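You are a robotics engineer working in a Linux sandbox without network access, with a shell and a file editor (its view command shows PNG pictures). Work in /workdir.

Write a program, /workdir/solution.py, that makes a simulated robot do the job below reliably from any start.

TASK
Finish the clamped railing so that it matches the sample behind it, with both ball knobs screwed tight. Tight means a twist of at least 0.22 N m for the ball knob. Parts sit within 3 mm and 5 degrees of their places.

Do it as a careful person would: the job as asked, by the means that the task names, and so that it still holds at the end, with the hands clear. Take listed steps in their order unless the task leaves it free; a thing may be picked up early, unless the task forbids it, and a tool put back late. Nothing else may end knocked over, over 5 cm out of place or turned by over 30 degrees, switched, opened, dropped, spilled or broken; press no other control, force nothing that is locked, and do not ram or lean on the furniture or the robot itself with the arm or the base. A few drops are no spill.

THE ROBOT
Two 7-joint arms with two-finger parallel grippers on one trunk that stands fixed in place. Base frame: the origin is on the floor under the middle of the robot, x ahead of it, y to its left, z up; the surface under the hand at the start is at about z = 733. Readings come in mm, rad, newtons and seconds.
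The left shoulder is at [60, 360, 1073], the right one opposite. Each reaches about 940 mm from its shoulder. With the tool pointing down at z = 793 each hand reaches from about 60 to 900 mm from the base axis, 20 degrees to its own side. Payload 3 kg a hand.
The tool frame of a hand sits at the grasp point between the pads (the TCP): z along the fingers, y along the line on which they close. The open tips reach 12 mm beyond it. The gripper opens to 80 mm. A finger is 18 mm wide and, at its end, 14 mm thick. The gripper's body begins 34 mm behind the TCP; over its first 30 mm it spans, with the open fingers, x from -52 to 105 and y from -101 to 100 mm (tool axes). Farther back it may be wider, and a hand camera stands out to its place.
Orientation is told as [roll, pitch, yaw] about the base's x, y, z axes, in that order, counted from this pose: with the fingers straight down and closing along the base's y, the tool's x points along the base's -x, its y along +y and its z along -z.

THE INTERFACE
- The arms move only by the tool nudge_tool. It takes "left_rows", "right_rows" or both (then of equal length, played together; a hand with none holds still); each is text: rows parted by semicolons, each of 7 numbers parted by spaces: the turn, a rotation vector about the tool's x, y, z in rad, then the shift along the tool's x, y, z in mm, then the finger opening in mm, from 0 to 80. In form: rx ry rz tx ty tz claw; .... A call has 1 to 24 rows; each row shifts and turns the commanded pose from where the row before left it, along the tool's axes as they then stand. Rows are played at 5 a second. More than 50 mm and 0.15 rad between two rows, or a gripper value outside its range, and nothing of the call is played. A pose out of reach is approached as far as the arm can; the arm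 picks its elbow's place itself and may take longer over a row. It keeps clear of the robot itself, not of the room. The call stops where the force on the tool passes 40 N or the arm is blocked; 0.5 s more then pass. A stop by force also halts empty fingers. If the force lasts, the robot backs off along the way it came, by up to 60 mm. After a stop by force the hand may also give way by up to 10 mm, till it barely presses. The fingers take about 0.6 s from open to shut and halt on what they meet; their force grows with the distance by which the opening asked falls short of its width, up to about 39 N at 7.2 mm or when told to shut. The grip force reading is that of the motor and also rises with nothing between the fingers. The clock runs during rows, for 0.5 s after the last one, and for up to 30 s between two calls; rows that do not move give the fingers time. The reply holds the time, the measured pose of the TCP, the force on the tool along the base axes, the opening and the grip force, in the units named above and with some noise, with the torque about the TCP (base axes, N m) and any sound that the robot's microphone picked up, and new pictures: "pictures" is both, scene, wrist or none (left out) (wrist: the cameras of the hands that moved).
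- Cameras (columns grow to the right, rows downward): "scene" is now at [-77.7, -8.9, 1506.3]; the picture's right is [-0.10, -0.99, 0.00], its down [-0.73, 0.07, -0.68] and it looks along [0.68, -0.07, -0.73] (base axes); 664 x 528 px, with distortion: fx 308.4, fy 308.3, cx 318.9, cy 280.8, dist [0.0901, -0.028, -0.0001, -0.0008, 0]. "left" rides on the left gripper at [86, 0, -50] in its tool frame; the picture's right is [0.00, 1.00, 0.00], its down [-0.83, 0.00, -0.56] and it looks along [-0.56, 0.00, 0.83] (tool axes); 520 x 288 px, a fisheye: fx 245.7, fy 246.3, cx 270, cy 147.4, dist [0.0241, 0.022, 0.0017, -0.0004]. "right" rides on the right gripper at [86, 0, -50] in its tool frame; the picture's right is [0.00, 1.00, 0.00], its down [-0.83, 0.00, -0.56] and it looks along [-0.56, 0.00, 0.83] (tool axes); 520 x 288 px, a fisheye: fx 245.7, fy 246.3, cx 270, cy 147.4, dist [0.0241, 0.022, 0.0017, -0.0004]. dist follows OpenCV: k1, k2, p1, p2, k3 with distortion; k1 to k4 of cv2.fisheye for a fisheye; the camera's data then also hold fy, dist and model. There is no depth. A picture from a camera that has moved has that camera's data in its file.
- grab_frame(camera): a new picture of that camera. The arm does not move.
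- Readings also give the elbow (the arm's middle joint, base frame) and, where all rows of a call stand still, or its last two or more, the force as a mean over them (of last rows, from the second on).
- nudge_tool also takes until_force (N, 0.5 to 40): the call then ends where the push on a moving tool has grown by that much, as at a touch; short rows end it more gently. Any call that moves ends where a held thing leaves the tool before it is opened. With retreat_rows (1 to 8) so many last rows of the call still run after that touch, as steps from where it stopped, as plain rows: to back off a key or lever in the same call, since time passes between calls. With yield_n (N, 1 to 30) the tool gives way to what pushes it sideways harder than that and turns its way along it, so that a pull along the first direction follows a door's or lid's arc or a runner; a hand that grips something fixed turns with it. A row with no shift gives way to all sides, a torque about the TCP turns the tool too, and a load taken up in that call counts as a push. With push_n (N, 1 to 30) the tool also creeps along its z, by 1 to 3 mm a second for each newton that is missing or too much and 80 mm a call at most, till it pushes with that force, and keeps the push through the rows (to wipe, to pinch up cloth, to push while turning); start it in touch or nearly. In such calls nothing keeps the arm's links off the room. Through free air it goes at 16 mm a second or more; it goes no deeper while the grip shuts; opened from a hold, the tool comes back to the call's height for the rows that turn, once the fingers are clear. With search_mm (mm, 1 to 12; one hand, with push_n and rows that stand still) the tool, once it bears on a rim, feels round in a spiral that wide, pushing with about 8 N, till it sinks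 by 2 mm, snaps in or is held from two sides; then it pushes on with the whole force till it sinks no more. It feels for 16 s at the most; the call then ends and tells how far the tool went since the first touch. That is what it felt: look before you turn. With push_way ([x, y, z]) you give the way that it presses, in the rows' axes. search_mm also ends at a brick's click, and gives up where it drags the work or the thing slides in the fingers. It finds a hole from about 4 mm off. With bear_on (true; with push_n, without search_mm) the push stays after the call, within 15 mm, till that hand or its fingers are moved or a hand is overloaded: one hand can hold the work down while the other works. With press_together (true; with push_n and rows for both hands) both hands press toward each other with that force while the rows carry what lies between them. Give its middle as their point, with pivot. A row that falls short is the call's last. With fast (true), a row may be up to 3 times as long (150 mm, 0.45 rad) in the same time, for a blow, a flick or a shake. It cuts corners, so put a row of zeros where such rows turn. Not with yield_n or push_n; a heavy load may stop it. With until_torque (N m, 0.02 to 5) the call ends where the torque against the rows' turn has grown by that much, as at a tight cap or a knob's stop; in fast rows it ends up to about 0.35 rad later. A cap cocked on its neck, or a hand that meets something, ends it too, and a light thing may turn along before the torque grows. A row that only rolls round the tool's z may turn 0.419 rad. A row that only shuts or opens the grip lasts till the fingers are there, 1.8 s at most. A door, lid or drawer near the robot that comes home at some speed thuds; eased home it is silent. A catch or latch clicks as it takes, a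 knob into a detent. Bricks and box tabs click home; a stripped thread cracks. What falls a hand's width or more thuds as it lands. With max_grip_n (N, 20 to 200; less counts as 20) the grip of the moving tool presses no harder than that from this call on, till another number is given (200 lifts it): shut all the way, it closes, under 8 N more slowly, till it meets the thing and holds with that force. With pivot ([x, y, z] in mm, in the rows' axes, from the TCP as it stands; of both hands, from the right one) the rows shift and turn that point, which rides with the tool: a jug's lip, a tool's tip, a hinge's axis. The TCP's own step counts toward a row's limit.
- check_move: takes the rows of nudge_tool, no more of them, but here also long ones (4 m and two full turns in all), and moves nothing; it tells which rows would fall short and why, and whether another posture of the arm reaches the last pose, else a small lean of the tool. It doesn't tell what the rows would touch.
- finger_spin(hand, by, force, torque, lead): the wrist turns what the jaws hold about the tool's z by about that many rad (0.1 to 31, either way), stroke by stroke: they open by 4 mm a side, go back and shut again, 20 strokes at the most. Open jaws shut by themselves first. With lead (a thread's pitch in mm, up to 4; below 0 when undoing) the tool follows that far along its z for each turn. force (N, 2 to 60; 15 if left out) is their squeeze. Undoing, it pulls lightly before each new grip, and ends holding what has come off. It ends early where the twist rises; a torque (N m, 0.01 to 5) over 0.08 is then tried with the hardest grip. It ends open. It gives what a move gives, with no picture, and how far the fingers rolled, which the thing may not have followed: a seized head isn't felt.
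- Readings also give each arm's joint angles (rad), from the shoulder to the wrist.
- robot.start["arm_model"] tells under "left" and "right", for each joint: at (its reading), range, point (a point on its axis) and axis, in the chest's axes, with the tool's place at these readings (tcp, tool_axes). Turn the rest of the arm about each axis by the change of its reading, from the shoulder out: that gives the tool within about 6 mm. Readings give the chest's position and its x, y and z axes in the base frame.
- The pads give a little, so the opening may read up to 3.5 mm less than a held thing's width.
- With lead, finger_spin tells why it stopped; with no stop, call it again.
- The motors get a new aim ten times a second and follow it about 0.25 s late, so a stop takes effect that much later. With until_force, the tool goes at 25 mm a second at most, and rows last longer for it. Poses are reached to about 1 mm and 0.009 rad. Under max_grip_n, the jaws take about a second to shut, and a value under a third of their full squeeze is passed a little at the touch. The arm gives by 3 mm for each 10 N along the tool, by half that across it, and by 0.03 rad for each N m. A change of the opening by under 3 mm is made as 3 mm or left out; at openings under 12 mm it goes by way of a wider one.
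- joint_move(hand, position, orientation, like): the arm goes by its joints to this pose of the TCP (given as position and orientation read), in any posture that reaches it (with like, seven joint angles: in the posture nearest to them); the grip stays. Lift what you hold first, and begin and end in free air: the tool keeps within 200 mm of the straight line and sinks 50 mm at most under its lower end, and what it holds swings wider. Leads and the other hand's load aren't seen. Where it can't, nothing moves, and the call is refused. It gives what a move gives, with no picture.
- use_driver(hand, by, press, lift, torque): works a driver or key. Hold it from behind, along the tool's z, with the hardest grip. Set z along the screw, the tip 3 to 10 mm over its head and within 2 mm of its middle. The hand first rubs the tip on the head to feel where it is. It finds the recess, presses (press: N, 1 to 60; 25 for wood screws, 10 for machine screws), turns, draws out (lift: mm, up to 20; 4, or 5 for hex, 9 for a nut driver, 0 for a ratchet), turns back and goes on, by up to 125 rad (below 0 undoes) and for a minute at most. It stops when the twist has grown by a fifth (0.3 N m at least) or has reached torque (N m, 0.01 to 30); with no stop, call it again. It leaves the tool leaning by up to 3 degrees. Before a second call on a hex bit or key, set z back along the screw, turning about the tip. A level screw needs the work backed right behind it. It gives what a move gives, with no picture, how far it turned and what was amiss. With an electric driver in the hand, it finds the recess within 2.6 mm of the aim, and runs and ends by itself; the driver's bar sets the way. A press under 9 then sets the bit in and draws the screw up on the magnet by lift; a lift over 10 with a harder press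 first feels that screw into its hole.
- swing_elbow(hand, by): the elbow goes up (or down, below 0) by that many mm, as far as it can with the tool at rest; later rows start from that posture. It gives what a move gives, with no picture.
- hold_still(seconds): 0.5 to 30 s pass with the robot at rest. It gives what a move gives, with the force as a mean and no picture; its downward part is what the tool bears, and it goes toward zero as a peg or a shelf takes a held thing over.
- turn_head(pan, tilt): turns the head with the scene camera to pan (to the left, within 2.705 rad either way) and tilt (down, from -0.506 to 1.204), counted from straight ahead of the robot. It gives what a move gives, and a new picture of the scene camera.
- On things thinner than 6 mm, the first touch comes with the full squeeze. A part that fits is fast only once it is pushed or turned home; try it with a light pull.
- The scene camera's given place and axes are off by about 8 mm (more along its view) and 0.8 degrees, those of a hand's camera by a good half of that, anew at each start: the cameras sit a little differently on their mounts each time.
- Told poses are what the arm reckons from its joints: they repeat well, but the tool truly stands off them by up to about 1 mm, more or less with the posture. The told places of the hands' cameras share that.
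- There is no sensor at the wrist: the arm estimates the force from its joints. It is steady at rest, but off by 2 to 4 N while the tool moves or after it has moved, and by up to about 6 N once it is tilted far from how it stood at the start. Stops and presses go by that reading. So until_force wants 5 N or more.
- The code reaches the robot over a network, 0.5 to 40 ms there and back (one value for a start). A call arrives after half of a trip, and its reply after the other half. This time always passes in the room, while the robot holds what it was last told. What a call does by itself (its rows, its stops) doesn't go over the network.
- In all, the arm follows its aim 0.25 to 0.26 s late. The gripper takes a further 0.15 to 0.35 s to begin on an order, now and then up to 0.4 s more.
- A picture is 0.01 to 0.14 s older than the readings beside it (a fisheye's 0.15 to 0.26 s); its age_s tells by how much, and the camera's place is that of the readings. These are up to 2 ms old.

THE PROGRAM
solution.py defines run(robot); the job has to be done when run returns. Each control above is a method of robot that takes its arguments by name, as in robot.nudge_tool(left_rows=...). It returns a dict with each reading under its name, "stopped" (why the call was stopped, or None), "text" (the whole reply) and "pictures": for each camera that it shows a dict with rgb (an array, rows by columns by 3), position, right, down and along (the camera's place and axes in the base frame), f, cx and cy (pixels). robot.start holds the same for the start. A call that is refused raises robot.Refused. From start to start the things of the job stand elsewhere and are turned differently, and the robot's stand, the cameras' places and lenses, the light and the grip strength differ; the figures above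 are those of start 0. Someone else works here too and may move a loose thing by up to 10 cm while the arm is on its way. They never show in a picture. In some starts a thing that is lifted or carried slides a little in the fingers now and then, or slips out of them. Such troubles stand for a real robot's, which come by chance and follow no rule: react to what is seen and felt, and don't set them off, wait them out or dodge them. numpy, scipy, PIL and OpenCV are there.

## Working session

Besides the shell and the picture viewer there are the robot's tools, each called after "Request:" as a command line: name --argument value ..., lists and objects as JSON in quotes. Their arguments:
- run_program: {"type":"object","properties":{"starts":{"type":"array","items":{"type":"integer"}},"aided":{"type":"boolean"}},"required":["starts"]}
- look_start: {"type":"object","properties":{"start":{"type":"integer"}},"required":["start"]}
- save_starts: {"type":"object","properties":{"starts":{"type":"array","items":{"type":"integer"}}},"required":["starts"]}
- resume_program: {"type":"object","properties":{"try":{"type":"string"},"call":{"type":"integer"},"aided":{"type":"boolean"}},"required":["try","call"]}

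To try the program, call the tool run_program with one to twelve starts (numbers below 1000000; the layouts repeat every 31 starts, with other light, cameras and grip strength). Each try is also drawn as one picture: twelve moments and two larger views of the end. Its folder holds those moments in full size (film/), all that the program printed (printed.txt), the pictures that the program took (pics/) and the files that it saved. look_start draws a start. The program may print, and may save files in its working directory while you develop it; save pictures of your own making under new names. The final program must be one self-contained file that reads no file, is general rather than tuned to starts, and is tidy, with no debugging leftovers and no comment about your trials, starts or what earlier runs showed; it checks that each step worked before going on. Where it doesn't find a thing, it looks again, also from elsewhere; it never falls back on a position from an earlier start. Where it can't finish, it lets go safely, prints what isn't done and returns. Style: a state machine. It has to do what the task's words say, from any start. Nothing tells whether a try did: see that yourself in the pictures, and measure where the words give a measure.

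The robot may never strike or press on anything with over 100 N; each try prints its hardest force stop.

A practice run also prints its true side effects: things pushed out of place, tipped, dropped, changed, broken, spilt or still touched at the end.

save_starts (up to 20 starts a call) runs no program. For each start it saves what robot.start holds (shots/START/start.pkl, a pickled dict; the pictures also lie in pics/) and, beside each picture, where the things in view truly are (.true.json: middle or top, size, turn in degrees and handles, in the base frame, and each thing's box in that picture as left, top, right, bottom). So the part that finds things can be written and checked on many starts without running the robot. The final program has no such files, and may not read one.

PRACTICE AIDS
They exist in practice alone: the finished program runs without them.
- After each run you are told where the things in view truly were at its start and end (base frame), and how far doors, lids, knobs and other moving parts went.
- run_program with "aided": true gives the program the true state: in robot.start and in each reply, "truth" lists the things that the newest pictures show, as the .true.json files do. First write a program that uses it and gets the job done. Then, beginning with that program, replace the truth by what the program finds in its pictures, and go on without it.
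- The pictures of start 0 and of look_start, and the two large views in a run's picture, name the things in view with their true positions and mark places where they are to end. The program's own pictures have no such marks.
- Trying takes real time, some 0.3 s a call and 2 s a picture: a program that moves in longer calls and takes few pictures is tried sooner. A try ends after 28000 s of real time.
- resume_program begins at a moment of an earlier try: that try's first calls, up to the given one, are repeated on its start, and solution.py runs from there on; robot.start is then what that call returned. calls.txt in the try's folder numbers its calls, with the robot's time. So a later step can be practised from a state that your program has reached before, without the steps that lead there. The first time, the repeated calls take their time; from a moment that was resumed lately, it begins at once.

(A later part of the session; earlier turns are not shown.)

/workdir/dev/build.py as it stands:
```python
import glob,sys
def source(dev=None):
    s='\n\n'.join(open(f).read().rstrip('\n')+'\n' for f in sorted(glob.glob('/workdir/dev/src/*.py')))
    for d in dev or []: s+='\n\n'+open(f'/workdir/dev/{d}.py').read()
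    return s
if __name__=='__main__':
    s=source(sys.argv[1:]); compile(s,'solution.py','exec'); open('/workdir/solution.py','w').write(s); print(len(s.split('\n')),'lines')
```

Request:
run_program --starts '[1054,1055,1063,1064,1065,1066,1068,1069]'

```text
start 1054: the program ran to its end; ended at 1043 s after 313 calls; force stops 0; side effects: none; picture: runs/033_start1054/film.png
truly, at the start (base frame, mm): brown vase baluster middle [463.0, -63.0, 749.0], turned -34.0 degrees; teal bobbin baluster middle [660.0, -410.0, 828.0], turned -90.0 degrees; brown vase baluster middle [792.0, 26.0, 749.0], turned -166.0 degrees; teal bobbin baluster middle [730.0, -410.0, 828.0], turned -90.0 degrees; brown vase baluster middle [820.0, 231.0, 749.0], turned 36.0 degrees; top rail middle [555.0, -91.0, 746.0], turned -84.0 degrees; ball knob middle [497.0, -349.0, 757.0], turned -84.0 degrees; ball knob middle [645.0, -516.0, 757.0], turned -97.0 degrees
truly, at the end (base frame, mm): brown vase baluster middle [690.0, 11.0, 844.0], turned 99.0 degrees; teal bobbin baluster middle [690.0, -156.0, 844.0], turned -45.0 degrees; brown vase baluster middle [690.0, -212.0, 844.0], turned -31.0 degrees; teal bobbin baluster middle [690.0, -44.0, 844.0], turned -44.0 degrees; brown vase baluster middle [690.0, -100.0, 844.0], turned 31.0 degrees; top rail middle [690.0, -101.0, 932.0], turned -90.0 degrees; ball knob middle [690.0, -278.0, 969.0], turned -79.0 degrees; ball knob middle [690.0, 78.0, 969.0], turned -57.0 degrees
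The railing is finished and both ball knobs are tight.

start 1055: the program ran to its end; ended at 1127 s after 338 calls; force stops 0; side effects: none; picture: runs/033_start1055/film.png
truly, at the start (base frame, mm): brown vase baluster middle [828.0, 330.0, 749.0], turned -107.0 degrees; teal bobbin baluster middle [660.0, -310.0, 828.0], turned -90.0 degrees; brown vase baluster middle [519.0, 285.0, 749.0], turned -155.0 degrees; teal bobbin baluster middle [730.0, -310.0, 828.0], turned -90.0 degrees; brown vase baluster middle [799.0, -90.0, 749.0], turned -19.0 degrees; top rail middle [561.0, -32.0, 746.0], turned -73.0 degrees; ball knob middle [517.0, -275.0, 757.0], turned -87.0 degrees; ball knob middle [484.0, -357.0, 757.0], turned -65.0 degrees
truly, at the end (base frame, mm): brown vase baluster middle [690.0, -1.0, 844.0], turned 51.0 degrees; teal bobbin baluster middle [690.0, 56.0, 844.0], turned -57.0 degrees; brown vase baluster middle [690.0, 112.0, 844.0], turned 83.0 degrees; teal bobbin baluster middle [690.0, -56.0, 844.0], turned -56.0 degrees; brown vase baluster middle [690.0, -112.0, 844.0], turned 114.0 degrees; top rail middle [690.0, 0.0, 932.0], turned -90.0 degrees; ball knob middle [690.0, 178.0, 969.0], turned -66.0 degrees; ball knob middle [690.0, -178.0, 969.0], turned -55.0 degrees
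The railing is finished and both ball knobs are tight.

start 1063: the program ran to its end; ended at 1164 s after 381 calls; force stops 0; side effects: none; picture: runs/033_start1063/film.png
truly, at the start (base frame, mm): brown vase baluster middle [501.0, 292.0, 749.0], turned -103.0 degrees; teal bobbin baluster middle [660.0, -260.0, 828.0], turned -90.0 degrees; brown vase baluster middle [814.0, 129.0, 749.0], turned -117.0 degrees; teal bobbin baluster middle [730.0, -260.0, 828.0], turned -90.0 degrees; brown vase baluster middle [513.0, 390.0, 749.0], turned -22.0 degrees; top rail middle [564.0, 34.0, 746.0], turned 75.0 degrees; ball knob middle [577.0, -241.0, 757.0], turned -94.0 degrees; ball knob middle [461.0, -260.0, 757.0], turned -87.0 degrees
truly, at the end (base frame, mm): brown vase baluster middle [691.0, 162.0, 844.0], turned -177.0 degrees; teal bobbin baluster middle [690.0, 106.0, 844.0], turned -51.0 degrees; brown vase baluster middle [690.0, -62.0, 844.0], turned 45.0 degrees; teal bobbin baluster middle [690.0, -6.0, 844.0], turned -54.0 degrees; brown vase baluster middle [690.0, 50.0, 844.0], turned -45.0 degrees; top rail middle [690.0, 51.0, 932.0], turned 90.0 degrees; ball knob middle [690.0, 228.0, 969.0], turned 106.0 degrees; ball knob middle [690.0, -128.0, 969.0], turned -78.0 degrees
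Setback: the right hand did not get there: stopped in row 9 (right hand): the held thing left the tool; the commanded pose is now the measured one.
Setback: the ball knob did not stay where it was laid.
The railing is finished and both ball knobs are tight.

start 1064: the program ran to its end; ended at 1075 s after 347 calls; force stops 0; side effects: none; picture: runs/033_start1064/film.png
truly, at the start (base frame, mm): brown vase baluster middle [626.0, 177.0, 749.0], turned 1.0 degrees; teal bobbin baluster middle [660.0, -310.0, 828.0], turned -90.0 degrees; brown vase baluster middle [823.0, 57.0, 749.0], turned -55.0 degrees; teal bobbin baluster middle [730.0, -310.0, 828.0], turned -90.0 degrees; brown vase baluster middle [779.0, 129.0, 749.0], turned -20.0 degrees; top rail middle [546.0, 6.0, 746.0], turned -76.0 degrees; ball knob middle [543.0, -256.0, 757.0], turned -65.0 degrees; ball knob middle [553.0, -329.0, 757.0], turned 48.0 degrees
truly, at the end (base frame, mm): brown vase baluster middle [690.0, 0.0, 844.0], turned -154.0 degrees; teal bobbin baluster middle [690.0, 56.0, 844.0], turned -53.0 degrees; brown vase baluster middle [690.0, 112.0, 844.0], turned 144.0 degrees; teal bobbin baluster middle [690.0, -56.0, 844.0], turned -49.0 degrees; brown vase baluster middle [690.0, -112.0, 844.0], turned 36.0 degrees; top rail middle [689.0, 1.0, 932.0], turned -90.0 degrees; ball knob middle [690.0, -178.0, 969.0], turned -97.0 degrees; ball knob middle [690.0, 178.0, 969.0], turned 94.0 degrees
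The railing is finished and both ball knobs are tight.

start 1065: the program ran to its end; ended at 1109 s after 374 calls; force stops 0; side effects: none; picture: runs/033_start1065/film.png
truly, at the start (base frame, mm): brown vase baluster middle [835.0, 125.0, 749.0], turned -168.0 degrees; teal bobbin baluster middle [660.0, -310.0, 828.0], turned -90.0 degrees; brown vase baluster middle [797.0, 35.0, 749.0], turned 28.0 degrees; teal bobbin baluster middle [730.0, -310.0, 828.0], turned -90.0 degrees; brown vase baluster middle [624.0, 371.0, 749.0], turned 85.0 degrees; top rail middle [553.0, 17.0, 746.0], turned -92.0 degrees; ball knob middle [456.0, -241.0, 757.0], turned 137.0 degrees; ball knob middle [470.0, -348.0, 757.0], turned -66.0 degrees
truly, at the end (base frame, mm): brown vase baluster middle [690.0, -112.0, 844.0], turned 58.0 degrees; teal bobbin baluster middle [690.0, -56.0, 844.0], turned -56.0 degrees; brown vase baluster middle [690.0, 112.0, 844.0], turned 36.0 degrees; teal bobbin baluster middle [690.0, 56.0, 844.0], turned -58.0 degrees; brown vase baluster middle [690.0, 0.0, 844.0], turned 30.0 degrees; top rail middle [691.0, 0.0, 932.0], turned -90.0 degrees; ball knob middle [690.0, 178.0, 969.0], turned 178.0 degrees; ball knob middle [690.0, -178.0, 969.0], turned -48.0 degrees
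Setback: the brown baluster did not come up: stopped in row 9 (left hand): the held thing left the tool; the commanded pose is now the measured one.
Setback: the left hand did not get there: stopped in row 10 (left hand): the held thing left the tool; the commanded pose is now the measured one.
Setback: the ball knob is no longer where it was.
The railing is finished and both ball knobs are tight.

start 1066: the program ran to its end; ended at 1140 s after 364 calls; force stops 0; side effects: none; picture: runs/033_start1066/film.png
truly, at the start (base frame, mm): brown vase baluster middle [611.0, 202.0, 749.0], turned 49.0 degrees; teal bobbin baluster middle [710.0, -360.0, 828.0], turned -90.0 degrees; brown vase baluster middle [795.0, 56.0, 749.0], turned -172.0 degrees; teal bobbin baluster middle [780.0, -360.0, 828.0], turned -90.0 degrees; brown vase baluster middle [674.0, 318.0, 749.0], turned -69.0 degrees; top rail middle [634.0, -59.0, 746.0], turned -90.0 degrees; ball knob middle [571.0, -306.0, 757.0], turned -115.0 degrees; ball knob middle [713.0, -440.0, 757.0], turned -105.0 degrees
truly, at the end (base frame, mm): brown vase baluster middle [740.0, -50.0, 844.0], turned 27.0 degrees; teal bobbin baluster middle [740.0, 5.0, 844.0], turned -48.0 degrees; brown vase baluster middle [740.0, -163.0, 844.0], turned 45.0 degrees; teal bobbin baluster middle [740.0, -106.0, 844.0], turned -42.0 degrees; brown vase baluster middle [740.0, 62.0, 844.0], turned 145.0 degrees; top rail middle [739.0, -51.0, 932.0], turned -90.0 degrees; ball knob middle [740.0, 128.0, 969.0], turned -71.0 degrees; ball knob middle [740.0, -228.0, 969.0], turned -88.0 degrees
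The railing is finished and both ball knobs are tight.

start 1068: the program ran to its end; ended at 1313 s after 389 calls; force stops 0; side effects: none; picture: runs/033_start1068/film.png
truly, at the start (base frame, mm): brown vase baluster middle [492.0, 131.0, 749.0], turned -83.0 degrees; teal bobbin baluster middle [660.0, -410.0, 828.0], turned -90.0 degrees; brown vase baluster middle [589.0, 253.0, 749.0], turned -94.0 degrees; teal bobbin baluster middle [730.0, -410.0, 828.0], turned -90.0 degrees; brown vase baluster middle [712.0, 311.0, 749.0], turned 77.0 degrees; top rail middle [569.0, -82.0, 746.0], turned -85.0 degrees; ball knob middle [507.0, -347.0, 757.0], turned -107.0 degrees; ball knob middle [437.0, -428.0, 757.0], turned -121.0 degrees
truly, at the end (base frame, mm): brown vase baluster middle [690.0, -212.0, 844.0], turned 59.0 degrees; teal bobbin baluster middle [690.0, -156.0, 844.0], turned -41.0 degrees; brown vase baluster middle [690.0, 12.0, 844.0], turned 140.0 degrees; teal bobbin baluster middle [690.0, -44.0, 844.0], turned -49.0 degrees; brown vase baluster middle [689.0, -101.0, 844.0], turned 31.0 degrees; top rail middle [690.0, -100.0, 932.0], turned -90.0 degrees; ball knob middle [690.0, -278.0, 969.0], turned -116.0 degrees; ball knob middle [690.0, 78.0, 969.0], turned -120.0 degrees
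Setback: there is no way to the brown baluster.
Setback: the right hand did not get there: stopped in row 19 (right hand): the held thing left the tool; the commanded pose is now the measured one.
The railing is finished and both ball knobs are tight.

start 1069: the program ran to its end; ended at 993 s after 304 calls; force stops 0; side effects: none; picture: runs/033_start1069/film.png
truly, at the start (base frame, mm): brown vase baluster middle [774.0, 22.0, 749.0], turned -26.0 degrees; teal bobbin baluster middle [660.0, -410.0, 828.0], turned -90.0 degrees; brown vase baluster middle [735.0, 312.0, 749.0], turned -76.0 degrees; teal bobbin baluster middle [730.0, -410.0, 828.0], turned -90.0 degrees; brown vase baluster middle [633.0, -66.0, 749.0], turned 176.0 degrees; top rail middle [511.0, -103.0, 746.0], turned -89.0 degrees; ball knob middle [447.0, -349.0, 757.0], turned -79.0 degrees; ball knob middle [510.0, -452.0, 757.0], turned -124.0 degrees
truly, at the end (base frame, mm): brown vase baluster middle [690.0, -212.0, 844.0], turned 76.0 degrees; teal bobbin baluster middle [690.0, -156.0, 844.0], turned -44.0 degrees; brown vase baluster middle [690.0, -100.0, 844.0], turned 88.0 degrees; teal bobbin baluster middle [690.0, -44.0, 844.0], turned -49.0 degrees; brown vase baluster middle [690.0, 11.0, 844.0], turned 44.0 degrees; top rail middle [690.0, -99.0, 932.0], turned -90.0 degrees; ball knob middle [690.0, 78.0, 969.0], turned -49.0 degrees; ball knob middle [690.0, -278.0, 969.0], turned -103.0 degrees
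The railing is finished and both ball knobs are tight.
```

View /workdir/runs/033_start1063/film.png

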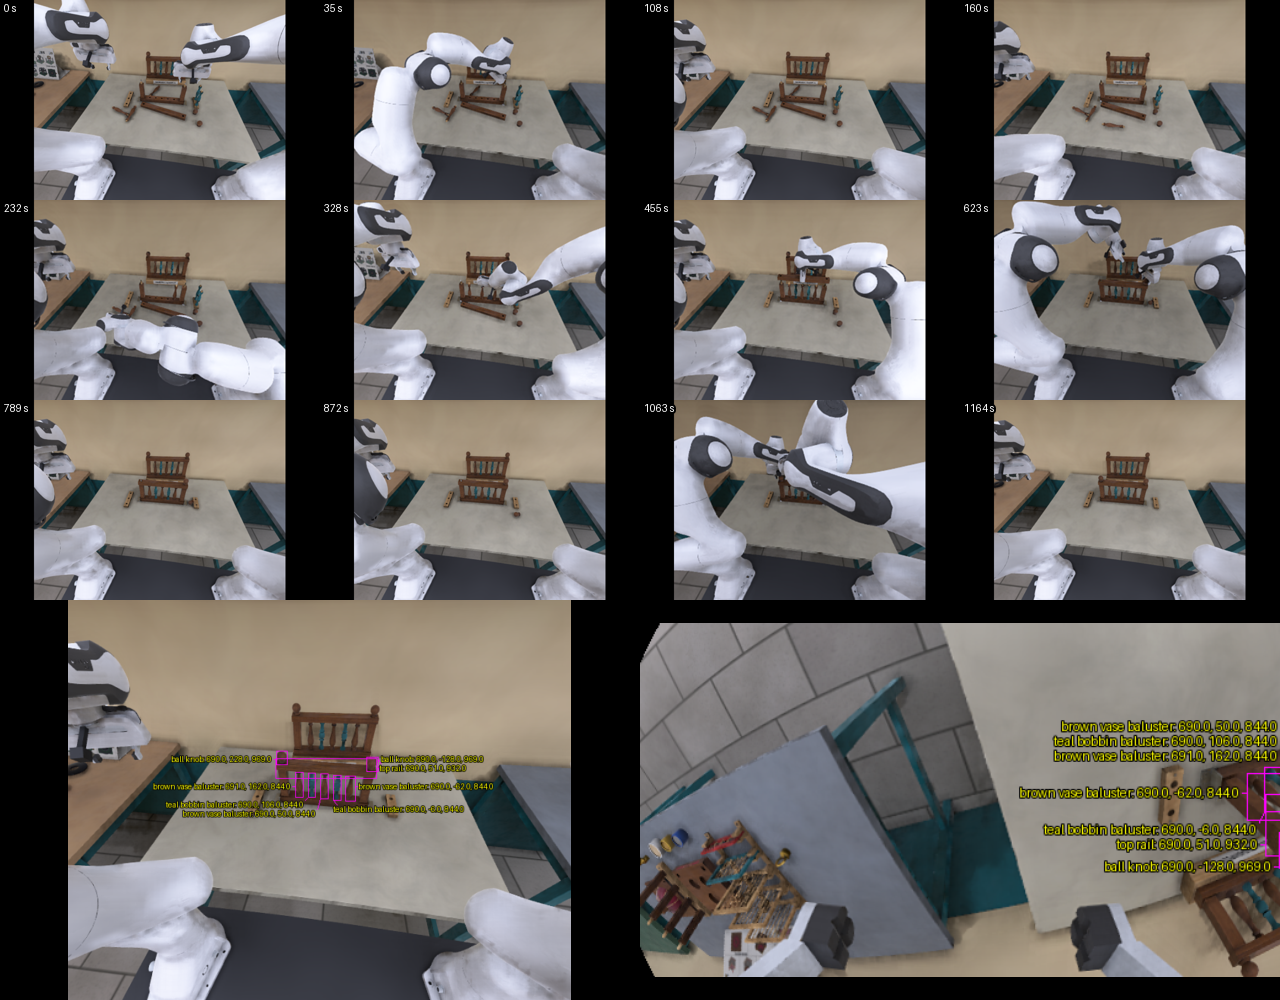

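```bash
cd /workdir; cat dev/sb.sh; grep -n -B8 -A3 "SETBACK" runs/033_start1068/log.txt | cut -c1-220
```

```text
# sb.sh run lines-before : context of each setback
grep -B${2:-4} SETBACK /workdir/runs/$1/log.txt | sed 's/stopped in row//; s/the force on the tool.*got/FORCE/; s/; the commanded pose is now the measured one//; s/   */ /g' | cut -c1-${3:-150}
6-[88s c43]       fit#4 calibrate FRAME [5, 6, 7, 8, 9, 10, 11, 12, 13, 14, 15, 16, 17, 18, 19] sup 0.89 n 3494 err 0.3 moved [-0.6  0.4 -2.8] 5.4
7-[88s c43]       fit#5 calibrate FRAME [5, 6, 7, 8, 9, 10, 11, 12, 13, 14, 15, 16, 17, 18, 19] sup 0.89 n 3490 err 0.3 moved [ -0.6 -11.6  -2.8] 13.3
8-[88s c43]       fit#6 calibrate FRAME [5, 6, 7, 8, 9, 10, 11, 12, 13, 14, 15, 16, 17, 18, 19] sup 0.89 n 3488 err 0.3 moved [-12.6  12.4  -2.8] 20.4
9-[88s c43]       fit#7 calibrate FRAME [5, 6, 7, 8, 9, 10, 11, 12, 13, 14, 15, 16, 17, 18, 19] sup 0.89 n 3490 err 0.3 moved [-12.6   0.4  -2.8] 15.4
10-[88s c43]       fit#8 calibrate FRAME [5, 6, 7, 8, 9, 10, 11, 12, 13, 14, 15, 16, 17, 18, 19] sup 0.89 n 3490 err 0.3 moved [-12.6 -11.6  -2.8] 19.7
11-[88s c43]     cpu 37
12-[88s c43] CHOOSE
13-[88s c44] PICK brown baluster [490.8 131.7 749.6] l(71,45,t0)o50s2.1 seat SWING 
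14:[124s c45] SETBACK there is no way to the brown baluster
15-[124s c45] BACK_OFF
16-[133s c49] SURVEY
17-[170s c67] CHOOSE
--
142-[875s c279]       fit#79 confirm KNOB [90, 91] sup 0.71 n 40 err 0.6 moved [ 0.4 -1.9  0.4] 2.0
143-[875s c279] CHOOSE
144-[886s c284] PICK ball knob [ 438.2 -427.3  760.4] r(0,90,t0)o63s2.6 seat  
145-[889s c286]       fit#80 refit KNOB [93] sup 1.00 n 54 err 0.4 moved [-0.6 -1.8 -0. ] 1.9
146-[892s c288]       fit#81 refit KNOB [93, 94] sup 1.00 n 107 err 0.3 moved [-0.  -0.3  0.3] 0.5
147-[903s c294]       fit#82 fitted KNOB [95] sup 1.00 n 24 err 0.4 moved [-0.2 -1.6 -0. ] 1.7
148-[903s c294] CARRY
149-[907s c295]     nudge_tool right {} -> stopped in row 19 (right hand): the held thing left the tool; the commanded pose is now the measured one [595.2  14.2 999. ] F [ 1.4 -0.4 -0.8] w 0.0   
150:[907s c295] SETBACK the right hand did not get there: stopped in row 19 (right hand): the held thing left the tool; the commanded pose is now the measured one
151-[907s c295] BACK_OFF
152-[916s c299] SURVEY
153-[946s c315] CHOOSE
```

```bash
cd /workdir; sed -n 40,50p runs/033_start1068/calls.txt | cut -c1-400; sed -n 17,26p runs/033_start1068/log.txt | cut -c1-220; cd dev; cat > t80.py <<'EOF'
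from S import *
d=pickle.load(open('../runs/033_start1068/dump.pkl','rb'))
for s in d['states'][:6]:
    r=s[-1]; print(s[0],s[1],r['time_s'],r['left_position'],r['left_orientation'],r['left_joint angles'])
EOF
python3 t80.py
```

```text
40 83.7 s nudge_tool
41 83.7 s grab_frame
42 86.9 s nudge_tool
43 88.1 s joint_move
44 118.1 s grab_frame
45 124.5 s joint_move
46 126.1 s nudge_tool
47 127.4 s nudge_tool
48 129.5 s nudge_tool
49 133.0 s nudge_tool
50 138.3 s nudge_tool
[170s c67] CHOOSE
[170s c68] PICK brown baluster [491.  131.5 749.6] l(71,45,t0)o50s1.3 seat SWING 
[183s c71]       fit#9 refit VASE [29] sup 0.95 n 142 err 0.3 moved [ 0.3 -0.  -0.1] 0.6
[187s c73]       fit#10 refit VASE [29, 30] sup 0.97 n 265 err 0.2 moved [ 0.3 -0.2 -0.4] 0.6
[188s c74]     q [-1.44, -0.61, 2.23, 2.5, -2.17, 0.3, 0.12] solve [0.37, 0.36, 0.33, 2.6, -2.13, 0.79, -0.32]
[197s c79]       fit#11 fitted VASE [31] sup 0.99 n 83 err 0.5 moved [  0.    0.1 -11.8] 21.2
[197s c79] CARRY
[207s c81] FIT brown baluster [492.2 132.  832.2] l(71,45,t0)o50s2.5 seat SWING 
[211s c84]       fit#12 anchor FRAME [32] sup 0.92 n 49 err 0.8 moved [-0.2  0.6 -0.8] 1.1
[211s c84]       fit#13 anchor FRAME [33] sup 0.94 n 252 err 0.8 moved [-0.7 -1.2 -0.7] 1.9
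study 0 0.0 [569.1, 304.0, 1124.3] [0.0, 0.002, 0.0] [0.049, -0.141, 0.058, 2.093, 0.009, 1.19, 0.103]
choose 43 88.1 [390.0, 590.0, 1139.7] [0.004, 0.002, 0.302] [-0.592, -0.49, -0.012, 2.386, -0.01, 1.248, -0.298]
pick 44 88.1 [390.0, 590.0, 1139.7] [0.004, 0.002, 0.302] [-0.592, -0.49, -0.012, 2.386, -0.01, 1.248, -0.298]
back_off 45 124.5 [415.4, 122.5, 1139.9] [0.002, 0.004, -3.019] [0.576, -0.412, 0.012, 2.32, 0.005, 1.23, -2.435]
survey 49 133.0 [415.6, 123.0, 1235.1] [0.004, 0.002, -3.018] [0.578, -0.414, 0.009, 2.077, 0.003, 1.475, -2.433]
choose 67 170.0 [390.3, 590.0, 1140.2] [0.002, -0.003, 0.299] [-0.59, -0.494, -0.014, 2.388, -0.009, 1.243, -0.302]
```

Request:
run_program --starts '[1070,1071,1072,1073,1076,1077,1078,1080]'

```text
start 1070: the program ran to its end; ended at 1103 s after 339 calls; force stops 0; side effects: none; picture: runs/034_start1070/film.png
truly, at the start (base frame, mm): brown vase baluster middle [740.0, 80.0, 749.0], turned 177.0 degrees; teal bobbin baluster middle [760.0, -310.0, 828.0], turned -90.0 degrees; brown vase baluster middle [915.0, 368.0, 749.0], turned -125.0 degrees; teal bobbin baluster middle [830.0, -310.0, 828.0], turned -90.0 degrees; brown vase baluster middle [699.0, 247.0, 749.0], turned -73.0 degrees; top rail middle [675.0, 0.0, 746.0], turned -90.0 degrees; ball knob middle [590.0, -185.0, 757.0], turned -124.0 degrees; ball knob middle [569.0, -351.0, 757.0], turned -73.0 degrees
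truly, at the end (base frame, mm): brown vase baluster middle [790.0, -112.0, 844.0], turned 24.0 degrees; teal bobbin baluster middle [790.0, 56.0, 844.0], turned -96.0 degrees; brown vase baluster middle [790.0, 0.0, 844.0], turned 89.0 degrees; teal bobbin baluster middle [790.0, -56.0, 844.0], turned -53.0 degrees; brown vase baluster middle [790.0, 112.0, 844.0], turned 140.0 degrees; top rail middle [790.0, 1.0, 932.0], turned 90.0 degrees; ball knob middle [790.0, 178.0, 969.0], turned 64.0 degrees; ball knob middle [790.0, -178.0, 969.0], turned -64.0 degrees
The railing is finished and both ball knobs are tight.

start 1071: the program ran to its end; ended at 913 s after 288 calls; force stops 0; side effects: none; picture: runs/034_start1071/film.png
truly, at the start (base frame, mm): brown vase baluster middle [468.0, 111.0, 749.0], turned 138.0 degrees; teal bobbin baluster middle [660.0, -410.0, 828.0], turned -90.0 degrees; brown vase baluster middle [554.0, 310.0, 749.0], turned 92.0 degrees; teal bobbin baluster middle [730.0, -410.0, 828.0], turned -90.0 degrees; brown vase baluster middle [497.0, 262.0, 749.0], turned -129.0 degrees; top rail middle [553.0, -96.0, 746.0], turned -95.0 degrees; ball knob middle [590.0, -368.0, 757.0], turned 66.0 degrees; ball knob middle [521.0, -488.0, 757.0], turned 12.0 degrees; finished railing sample middle [910.0, -92.0, 892.0], turned -73.0 degrees
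truly, at the end (base frame, mm): brown vase baluster middle [690.0, -212.0, 844.0], turned -52.0 degrees; teal bobbin baluster middle [690.0, -44.0, 844.0], turned -40.0 degrees; brown vase baluster middle [689.0, 11.0, 844.0], turned 79.0 degrees; teal bobbin baluster middle [690.0, -156.0, 844.0], turned -43.0 degrees; brown vase baluster middle [691.0, -101.0, 844.0], turned 170.0 degrees; top rail middle [690.0, -99.0, 932.0], turned -90.0 degrees; ball knob middle [690.0, 78.0, 969.0], turned 97.0 degrees; ball knob middle [690.0, -278.0, 969.0], turned 33.0 degrees
Setback: the ball knob is no longer where it was.
The railing is finished and both ball knobs are tight.

start 1072: the program ran to its end; ended at 1061 s after 307 calls; force stops 0; side effects: none; picture: runs/034_start1072/film.png
truly, at the start (base frame, mm): brown vase baluster middle [617.0, 81.0, 749.0], turned 119.0 degrees; teal bobbin baluster middle [660.0, -460.0, 828.0], turned -90.0 degrees; brown vase baluster middle [541.0, 211.0, 749.0], turned 78.0 degrees; teal bobbin baluster middle [730.0, -460.0, 828.0], turned -90.0 degrees; brown vase baluster middle [626.0, 246.0, 749.0], turned 75.0 degrees; top rail middle [461.0, -85.0, 746.0], turned 127.0 degrees; ball knob middle [454.0, -308.0, 757.0], turned 64.0 degrees; ball knob middle [482.0, -418.0, 757.0], turned -113.0 degrees
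truly, at the end (base frame, mm): brown vase baluster middle [690.0, -150.0, 844.0], turned 25.0 degrees; teal bobbin baluster middle [690.0, -206.0, 844.0], turned -37.0 degrees; brown vase baluster middle [690.0, -38.0, 844.0], turned -145.0 degrees; teal bobbin baluster middle [690.0, -94.0, 844.0], turned -39.0 degrees; brown vase baluster middle [690.0, -262.0, 844.0], turned 35.0 degrees; top rail middle [691.0, -150.0, 932.0], turned -90.0 degrees; ball knob middle [690.0, 28.0, 969.0], turned 88.0 degrees; ball knob middle [690.0, -328.0, 969.0], turned -105.0 degrees
The railing is finished and both ball knobs are tight.

start 1073: the program ran to its end; ended at 1299 s after 395 calls; force stops 0; side effects: none; picture: runs/034_start1073/film.png
truly, at the start (base frame, mm): brown vase baluster middle [596.0, 156.0, 749.0], turned -90.0 degrees; teal bobbin baluster middle [660.0, -510.0, 828.0], turned -90.0 degrees; brown vase baluster middle [754.0, 170.0, 749.0], turned -112.0 degrees; teal bobbin baluster middle [730.0, -510.0, 828.0], turned -90.0 degrees; brown vase baluster middle [796.0, 26.0, 749.0], turned -127.0 degrees; top rail middle [511.0, -123.0, 746.0], turned 65.0 degrees; ball knob middle [552.0, -367.0, 757.0], turned -6.0 degrees; ball knob middle [506.0, -434.0, 757.0], turned -146.0 degrees
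truly, at the end (base frame, mm): brown vase baluster middle [690.0, -88.0, 844.0], turned -90.0 degrees; teal bobbin baluster middle [690.0, -144.0, 844.0], turned -32.0 degrees; brown vase baluster middle [690.0, -201.0, 844.0], turned 94.0 degrees; teal bobbin baluster middle [690.0, -256.0, 844.0], turned -33.0 degrees; brown vase baluster middle [690.0, -312.0, 844.0], turned -108.0 degrees; top rail middle [689.0, -201.0, 932.0], turned 90.0 degrees; ball knob middle [690.0, -22.0, 969.0], turned 82.0 degrees; ball knob middle [690.0, -378.0, 969.0], turned -141.0 degrees
Setback: the brown baluster does not sit in its place.
Setback: the ball knob is no longer where it was.
The railing is finished and both ball knobs are tight.

start 1076: the program ran to its end; ended at 1049 s after 320 calls; force stops 0; side effects: none; picture: runs/034_start1076/film.png
truly, at the start (base frame, mm): brown vase baluster middle [756.0, 82.0, 749.0], turned 174.0 degrees; teal bobbin baluster middle [660.0, -410.0, 828.0], turned -90.0 degrees; brown vase baluster middle [826.0, 183.0, 749.0], turned -142.0 degrees; teal bobbin baluster middle [730.0, -410.0, 828.0], turned -90.0 degrees; brown vase baluster middle [651.0, 309.0, 749.0], turned -112.0 degrees; top rail middle [502.0, -119.0, 746.0], turned 74.0 degrees; ball knob middle [511.0, -389.0, 757.0], turned -107.0 degrees; ball knob middle [522.0, -487.0, 757.0], turned -119.0 degrees; finished railing sample middle [910.0, -164.0, 892.0], turned -109.0 degrees
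truly, at the end (base frame, mm): brown vase baluster middle [690.0, -212.0, 844.0], turned -126.0 degrees; teal bobbin baluster middle [690.0, -157.0, 844.0], turned -36.0 degrees; brown vase baluster middle [690.0, 12.0, 844.0], turned 145.0 degrees; teal bobbin baluster middle [690.0, -44.0, 844.0], turned -39.0 degrees; brown vase baluster middle [689.0, -101.0, 844.0], turned 44.0 degrees; top rail middle [691.0, -100.0, 932.0], turned 90.0 degrees; ball knob middle [690.0, 78.0, 969.0], turned -89.0 degrees; ball knob middle [690.0, -278.0, 969.0], turned -108.0 degrees
The railing is finished and both ball knobs are tight.

start 1077: the program ran to its end; ended at 1180 s after 392 calls; force stops 0; side effects: none; picture: runs/034_start1077/film.png
truly, at the start (base frame, mm): brown vase baluster middle [775.0, 397.0, 749.0], turned -133.0 degrees; teal bobbin baluster middle [660.0, -310.0, 828.0], turned -90.0 degrees; brown vase baluster middle [659.0, 410.0, 749.0], turned 72.0 degrees; teal bobbin baluster middle [730.0, -310.0, 828.0], turned -90.0 degrees; brown vase baluster middle [806.0, 85.0, 749.0], turned 82.0 degrees; top rail middle [534.0, 91.0, 746.0], turned -109.0 degrees; ball knob middle [519.0, -207.0, 757.0], turned -90.0 degrees; ball knob middle [590.0, -310.0, 757.0], turned -74.0 degrees
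truly, at the end (base frame, mm): brown vase baluster middle [690.0, 112.0, 844.0], turned 144.0 degrees; teal bobbin baluster middle [690.0, 56.0, 844.0], turned -53.0 degrees; brown vase baluster middle [690.0, 0.0, 844.0], turned -44.0 degrees; teal bobbin baluster middle [690.0, -56.0, 844.0], turned -50.0 degrees; brown vase baluster middle [690.0, -112.0, 844.0], turned -47.0 degrees; top rail middle [689.0, -1.0, 932.0], turned -90.0 degrees; ball knob middle [690.0, -178.0, 969.0], turned -94.0 degrees; ball knob middle [690.0, 178.0, 969.0], turned -66.0 degrees
Setback: the left hand did not get there: stopped in row 24 (left hand): the held thing left the tool; the commanded pose is now the measured one.
Setback: the ball knob did not come up: stopped in row 5 (left hand): the held thing left the tool; the commanded pose is now the measured one.
The railing is finished and both ball knobs are tight.

start 1078: the program ran to its end; ended at 1109 s after 323 calls; force stops 0; side effects: none; picture: runs/034_start1078/film.png
truly, at the start (base frame, mm): brown vase baluster middle [799.0, -102.0, 749.0], turned 102.0 degrees; teal bobbin baluster middle [710.0, -660.0, 828.0], turned -90.0 degrees; brown vase baluster middle [570.0, -9.0, 749.0], turned -46.0 degrees; teal bobbin baluster middle [780.0, -660.0, 828.0], turned -90.0 degrees; brown vase baluster middle [805.0, -265.0, 749.0], turned -175.0 degrees; top rail middle [625.0, -326.0, 746.0], turned 79.0 degrees; ball knob middle [549.0, -609.0, 757.0], turned -93.0 degrees; ball knob middle [623.0, -746.0, 757.0], turned 24.0 degrees
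truly, at the end (base frame, mm): brown vase baluster middle [740.0, -462.0, 844.0], turned 19.0 degrees; teal bobbin baluster middle [740.0, -406.0, 844.0], turned -110.0 degrees; brown vase baluster middle [740.0, -350.0, 844.0], turned -144.0 degrees; teal bobbin baluster middle [740.0, -294.0, 844.0], turned -23.0 degrees; brown vase baluster middle [740.0, -238.0, 844.0], turned -145.0 degrees; top rail middle [740.0, -350.0, 932.0], turned -90.0 degrees; ball knob middle [740.0, -172.0, 969.0], turned -69.0 degrees; ball knob middle [740.0, -528.0, 969.0], turned 44.0 degrees
The railing is finished and both ball knobs are tight.

start 1080: the program ran to its end; ended at 1283 s after 471 calls; force stops 0; side effects: none; picture: runs/034_start1080/film.png
truly, at the start (base frame, mm): brown vase baluster middle [829.0, 329.0, 749.0], turned -120.0 degrees; teal bobbin baluster middle [660.0, -310.0, 828.0], turned -90.0 degrees; brown vase baluster middle [572.0, 81.0, 760.0], turned -24.0 degrees; teal bobbin baluster middle [730.0, -310.0, 828.0], turned -90.0 degrees; brown vase baluster middle [802.0, 91.0, 749.0], turned 173.0 degrees; top rail middle [526.0, -3.0, 746.0], turned -79.0 degrees; ball knob middle [572.0, -250.0, 757.0], turned -102.0 degrees; ball knob middle [655.0, -373.0, 757.0], turned -89.0 degrees
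truly, at the end (base frame, mm): brown vase baluster middle [690.0, 0.0, 844.0], turned -24.0 degrees; teal bobbin baluster middle [690.0, -56.0, 844.0], turned -51.0 degrees; brown vase baluster middle [690.0, 112.0, 844.0], turned 172.0 degrees; teal bobbin baluster middle [690.0, 55.0, 844.0], turned -45.0 degrees; brown vase baluster middle [690.0, -112.0, 844.0], turned 56.0 degrees; top rail middle [691.0, 0.0, 932.0], turned -90.0 degrees; ball knob middle [690.0, -178.0, 969.0], turned -105.0 degrees; ball knob middle [690.0, 178.0, 969.0], turned -37.0 degrees
Setback: the top rail did not come up: stopped in row 5 (left hand): the held thing left the tool; the commanded pose is now the measured one.
Setback: the ball knob is no longer where it was.
Setback: the ball knob does not go into its place.
The railing is finished and both ball knobs are tight.
```

```bash
cd /workdir; bash dev/sb.sh 034_start1073 9 190; echo; echo =========; bash dev/sb.sh 034_start1080 26 190 | tail -45
```

```text
[495s c177] fit#46 fitted VASE [58, 59] sup 0.90 n 113 err 0.5 moved [-2.5 0.3 -0.6] 4.5
[496s c180] fit#47 anchor FRAME [60] sup 1.00 n 11 err 1.0 moved [0.4 0.3 0.1] 0.6
[496s c180] fit#48 anchor FRAME [61] sup 0.79 n 174 err 0.5 moved [-0.1 0.3 0.1] 0.4
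[496s c180] fit#49 fitted VASE [60, 61] sup 0.87 n 113 err 0.5 moved [ 0.6 -0.1 0.1] 0.9
[500s c182] lower -> 0.1
[500s c182] RELEASE
[507s c187] fit#50 anchor FRAME [62] sup 1.00 n 11 err 1.0 moved [ 0.6 0.4 -0.4] 0.9
[507s c187] fit#51 anchor FRAME [63] sup 0.80 n 168 err 0.5 moved [-0.1 0.2 0. ] 0.3
[507s c187] fit#52 confirm VASE [62, 63] sup 0.92 n 86 err 1.0 moved [ 2.3 -1.5 2.8] 5.3
[507s c187] SETBACK the brown baluster does not sit in its place
--
[694s c279] lower -> 0.1
[694s c279] RELEASE
[701s c284] fit#77 anchor FRAME [93] sup 0.00 n 0 err inf moved [0. 0. 0.] 0.0
[701s c284] fit#78 anchor FRAME [94] sup 0.99 n 158 err 0.9 moved [-0.5 0.2 -0.1] 0.6
[701s c284] fit#79 confirm RAIL [93, 94] sup 0.82 n 203 err 0.7 moved [ 0.2 -0.8 -0.4] 1.5
[701s c284] CHOOSE
[711s c288] PICK ball knob [ 551.8 -367.2 760.6] r(0,90,t-0)o63s2.8 seat 
[715s c290] fit#80 refit KNOB [96] sup 1.00 n 55 err 0.4 moved [ 1.3 -1. -0. ] 1.7
[718s c292] fit#81 refit KNOB [96, 97] sup 0.51 n 55 err 0.4 moved [ 0. 0. -0.] 0.1
[718s c292] SETBACK the ball knob is no longer where it was

=========
[656s c317] fit#87 anchor FRAME [103] sup 0.05 n 1 err 1.0 moved [ 0.1 -0. 0. ] 0.1
[656s c317] fit#88 fitted KNOB [102, 103] sup 0.87 n 27 err 0.5 moved [-0.4 0.1 -0.1] 0.5
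[659s c319] nudge_tool right {'until_force': 10} -> 6 (right hand): FORCE [ 690.4 -177.5 982.3] F [-1.3 0.4 0.7] w 37.5 
[659s c319] lower -> 7.0
[659s c319] SCREW
[715s c320] finger_spin right {'by': 14, 'force': 15, 'torque': 0.35, 'lead': 1.25} -> None [ 689.8 -177.7 980.3] F [-0.2 0.9 -0.3] w 58.0 13.998 
[782s c321] finger_spin right {'by': 14, 'force': 15, 'torque': 0.35, 'lead': 1.25} -> None [ 689.5 -178. 978. ] F [-2.1 0.4 -0.5] w 58.0 13.998 
[834s c322] finger_spin right {'by': 14, 'force': 15, 'torque': 0.35, 'lead': 1.25} -> the twist at the wrist rose to the torque asked for [ 689.4 -178.2 976.5] F [-1.7 1.5 0.6] w 57.5 9.774
[863s c323] finger_spin right {'by': 14, 'force': 15, 'torque': 0.35, 'lead': 1.25} -> the twist at the wrist rose to the torque asked for [ 689.9 -177.7 976.3] F [-1.2 1.5 0. ] w 57.0 2.618
[869s c328] fit#89 anchor FRAME [104] sup 0.83 n 19 err 1.0 moved [ 0.6 -0.1 0. ] 0.7
[869s c328] fit#90 anchor FRAME [105] sup 0.11 n 2 err 1.0 moved [ 0.2 -0. 0. ] 0.2
[869s c328] fit#91 confirm KNOB [104, 105] sup 0.87 n 34 err 2.0 moved [ 0.8 -0.2 -0.4] 0.9
[869s c328] CHOOSE
[879s c332] PICK ball knob [ 655.3 -373.3 761.3] r(0,90,t-0)o63s2.7 
[885s c334] fit#92 refit KNOB [107] sup 1.00 n 53 err 0.4 moved [ 0.5 0.5 -0. ] 0.7
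[889s c336] fit#93 refit KNOB [107, 108] sup 0.48 n 51 err 0.4 moved [ 0. 0. -0.] 0.1
[889s c336] SETBACK the ball knob is no longer where it was
--
[1004s c399] fit#105 anchor FRAME [128] sup 0.85 n 80 err 1.0 moved [-0.1 -0.6 0.2] 0.8
[1004s c399] fit#106 anchor FRAME [129] sup 1.00 n 40 err 1.0 moved [-0. 0.3 0.1] 0.3
[1004s c399] fit#107 fitted KNOB [128, 129] sup 0.35 n 13 err 0.4 moved [-5.3 1.7 -0.3] 5.6
[1007s c401] nudge_tool left {'until_force': 10} -> 4 (left hand): FORCE [689.7 177.8 990.1] F [3.5 0.3 0.2] w 37.0 
[1007s c401] lower -> 15.1
[1012s c402] nudge_tool left {'push_n': 10, 'search_mm': 5} -> 2 (left hand): it sank and bears again, or is held from two sides [689.7 177.9 990.1] F [ 1.4 0.8 -0.6] w 37.0 
[1013s c405] fit#108 anchor FRAME [130] sup 0.85 n 81 err 1.0 moved [-0.2 -0.7 0.1] 0.8
[1013s c405] fit#109 anchor FRAME [131] sup 1.00 n 45 err 1.0 moved [-0.1 0.3 0.1] 0.3
[1013s c405] fit#110 fitted KNOB [130, 131] sup 0.29 n 10 err 0.5 moved [-4.3 1.1 -0.2] 4.4
[1016s c407] nudge_tool left {'until_force': 10} -> 4 (left hand): FORCE [694.1 176.4 993.7] F [ 0.6 1.2 -1.5] w 37.0 
[1016s c407] lower -> 18.7
[1017s c410] fit#111 anchor FRAME [132] sup 0.81 n 76 err 1.0 moved [-0. -0.6 0.2] 0.7
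[1017s c410] fit#112 anchor FRAME [133] sup 1.00 n 45 err 1.0 moved [-0. 0.4 0.2] 0.5
[1017s c410] fit#113 fitted KNOB [132, 133] sup 0.37 n 14 err 0.4 moved [-5. 1.5 -0.2] 5.3
[1020s c412] nudge_tool left {'until_force': 10} -> 4 (left hand): FORCE [686.4 179. 995.3] F [ 0.6 1. -1.5] w 37.0 
[1020s c412] lower -> 20.3
[1021s c415] fit#114 anchor FRAME [134] sup 0.86 n 83 err 1.0 moved [-0.4 -0.7 0.1] 0.9
[1021s c415] fit#115 anchor FRAME [135] sup 0.96 n 43 err 1.0 moved [-0.1 0.3 0.1] 0.4
[1021s c415] fit#116 fitted KNOB [134, 135] sup 0.30 n 10 err 0.5 moved [-4.5 1.2 -0.1] 4.7
[1024s c417] nudge_tool left {'until_force': 10} -> 4 (left hand): FORCE [690.4 180.6 994.6] F [ 1. 1.1 -1.6] w 37.0 
[1024s c417] lower -> 19.6
[1025s c420] fit#117 anchor FRAME [136] sup 0.82 n 78 err 1.0 moved [-0.2 -0.2 0.2] 0.6
[1025s c420] fit#118 anchor FRAME [137] sup 0.98 n 44 err 1.0 moved [-0.1 0.3 0.1] 0.3
[1025s c420] fit#119 fitted KNOB [136, 137] sup 0.37 n 13 err 0.5 moved [-4.7 1.2 -0.2] 4.9
[1027s c422] nudge_tool left {'until_force': 10} -> 4 (left hand): FORCE [688.9 173.9 994.5] F [ 0.3 3.1 -0.8] w 37.0 
[1027s c422] lower -> 19.5
[1028s c423] SETBACK the ball knob does not go into its place
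```

```bash
cd /workdir; for r in 033_start1065 034_start1071 034_start1073 034_start1080; do echo == $r; grep -E "PICK ball|SETBACK|LAY_DOWN ball|FIT ball" runs/$r/log.txt | cut -c1-130; done
```

```text
== 033_start1065
[135s c55] SETBACK the brown baluster did not come up: stopped in row 9 (left hand): the held thing left the tool; the commanded p
[224s c91] SETBACK the left hand did not get there: stopped in row 10 (left hand): the held thing left the tool; the commanded pos
[613s c289] PICK ball knob [ 455.6 -241.8  761. ] r(0,90,t0)o63s2.8 seat  
[621s c293] SETBACK the ball knob is no longer where it was
[658s c314] PICK ball knob [ 468.9 -348.3  760.6] r(0,90,t-0)o63s2.8 seat  
[681s c325] FIT ball knob [ 469.7 -349.2  856.2] r(0,90,t-0)o63s2.5 seat  
[888s c344] PICK ball knob [ 380.3 -224.9  760.3] l(0,90,t-0)o63s2.8 seat  
[914s c355] FIT ball knob [ 383.7 -223.8  855.5] l(0,90,t-0)o63s2.5 seat  
== 034_start1071
[428s c205] PICK ball knob [ 590.4 -367.7  760.7] r(0,90,t-0)o63s2.8 seat  
[431s c207] SETBACK the ball knob is no longer where it was
[469s c228] PICK ball knob [ 520.6 -486.9  760.6] r(0,90,t0)o63s2.9 seat  
[491s c239] FIT ball knob [ 521.  -487.8  855.1] r(0,90,t0)o64s2.5 seat  
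[689s c257] PICK ball knob [ 601.7 -306.8  760.5] r(0,90,t-0)o63s2.4 seat  
[712s c268] FIT ball knob [ 601.8 -308.5  855.9] r(0,90,t-0)o62s2.4 seat  
== 034_start1073
[507s c187] SETBACK the brown baluster does not sit in its place
[711s c288] PICK ball knob [ 551.8 -367.2  760.6] r(0,90,t-0)o63s2.8 seat  
[718s c292] SETBACK the ball knob is no longer where it was
[758s c314] PICK ball knob [ 506.1 -433.8  760.1] r(0,90,t-0)o63s2.8 seat  
[781s c325] FIT ball knob [ 507.2 -434.9  855.6] r(0,90,t-0)o62s2.5 seat  
[1025s c343] PICK ball knob [ 631.1 -414.4  760.3] r(0,65,t-0)o63s2.5   
[1051s c354] LAY_DOWN ball knob [ 632.5 -415.7  855.4] r(0,65,t-0)o63s2.2   
[1066s c363] PICK ball knob [ 580.5 -441.5  760.9] r(0,90,t-0)o63s2.8 seat  
[1089s c374] FIT ball knob [ 579.1 -442.9  856. ] r(0,90,t0)o63s2.5 seat  
== 034_start1080
[539s c256] SETBACK the top rail did not come up: stopped in row 5 (left hand): the held thing left the tool; the commanded pose i
[628s c302] PICK ball knob [ 571.7 -250.   760.8] r(0,90,t0)o63s2.8 seat  
[650s c313] FIT ball knob [ 571.7 -250.3  855.5] r(0,90,t-0)o63s2.5 seat  
[879s c332] PICK ball knob [ 655.3 -373.3  761.3] r(0,90,t-0)o63s2.7   
[889s c336] SETBACK the ball knob is no longer where it was
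[927s c357] PICK ball knob [ 575.3 -374.7  761.2] r(0,90,t0)o63s2.9   
[950s c368] LAY_DOWN ball knob [ 574.1 -375.2  856. ] r(0,90,t-0)o63s2.5   
[964s c377] PICK ball knob [ 490.8 -280.   760.9] l(0,90,t0)o63s2.8 seat  
[991s c390] FIT ball knob [ 491.6 -279.5  856.2] l(0,90,t-0)o62s2.5 seat  
[1028s c423] SETBACK the ball knob does not go into its place
[1042s c429] LAY_DOWN ball knob [ 689.4  174.7 1036.8] l(0,90,t-0)o62s2.5   
[1058s c440] PICK ball knob [577.3 201.7 760.7] l(0,90,t-0)o63s2.8 seat  
[1078s c451] FIT ball knob [576.4 202.3 856. ] l(0,90,t-0)o62s2.5 seat  
```

```bash
cd /workdir; python3 dev/build.py; grep -nE "open\(|pickle|truth|_log|print\(" solution.py; awk 'length>120' solution.py | wc -l; md5sum solution.py; cp solution.py /tmp/final_v12.py
```

```text
2443 lines
1221:def footprint(shape, poses):
1318:                square = footprint(part.shape, hold.part_pose @ skewing(hold.grip.along, hold.grip.skew))
1328:        clouds = footprint(shape, spots)
1383:        return (self.terrain.room(footprint(self.part.shape, self.moved(cell))[:, None]) < 2.5).sum()
1934:            return np.concatenate([*footprint(part.shape, places), hand])
2372:        print("The railing is finished and both ball knobs are tight.")
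2376:        print(f"Setback: {setback}.")
2427:        print("Not done: " + ("; ".join(left) if seats else "the frame and the sample were not made out") + ".")
2431:            print(f"The hands are not both clear: {setback}.")
0
84c1b2dbb684f0b41683318ae83f0564  solution.py
```

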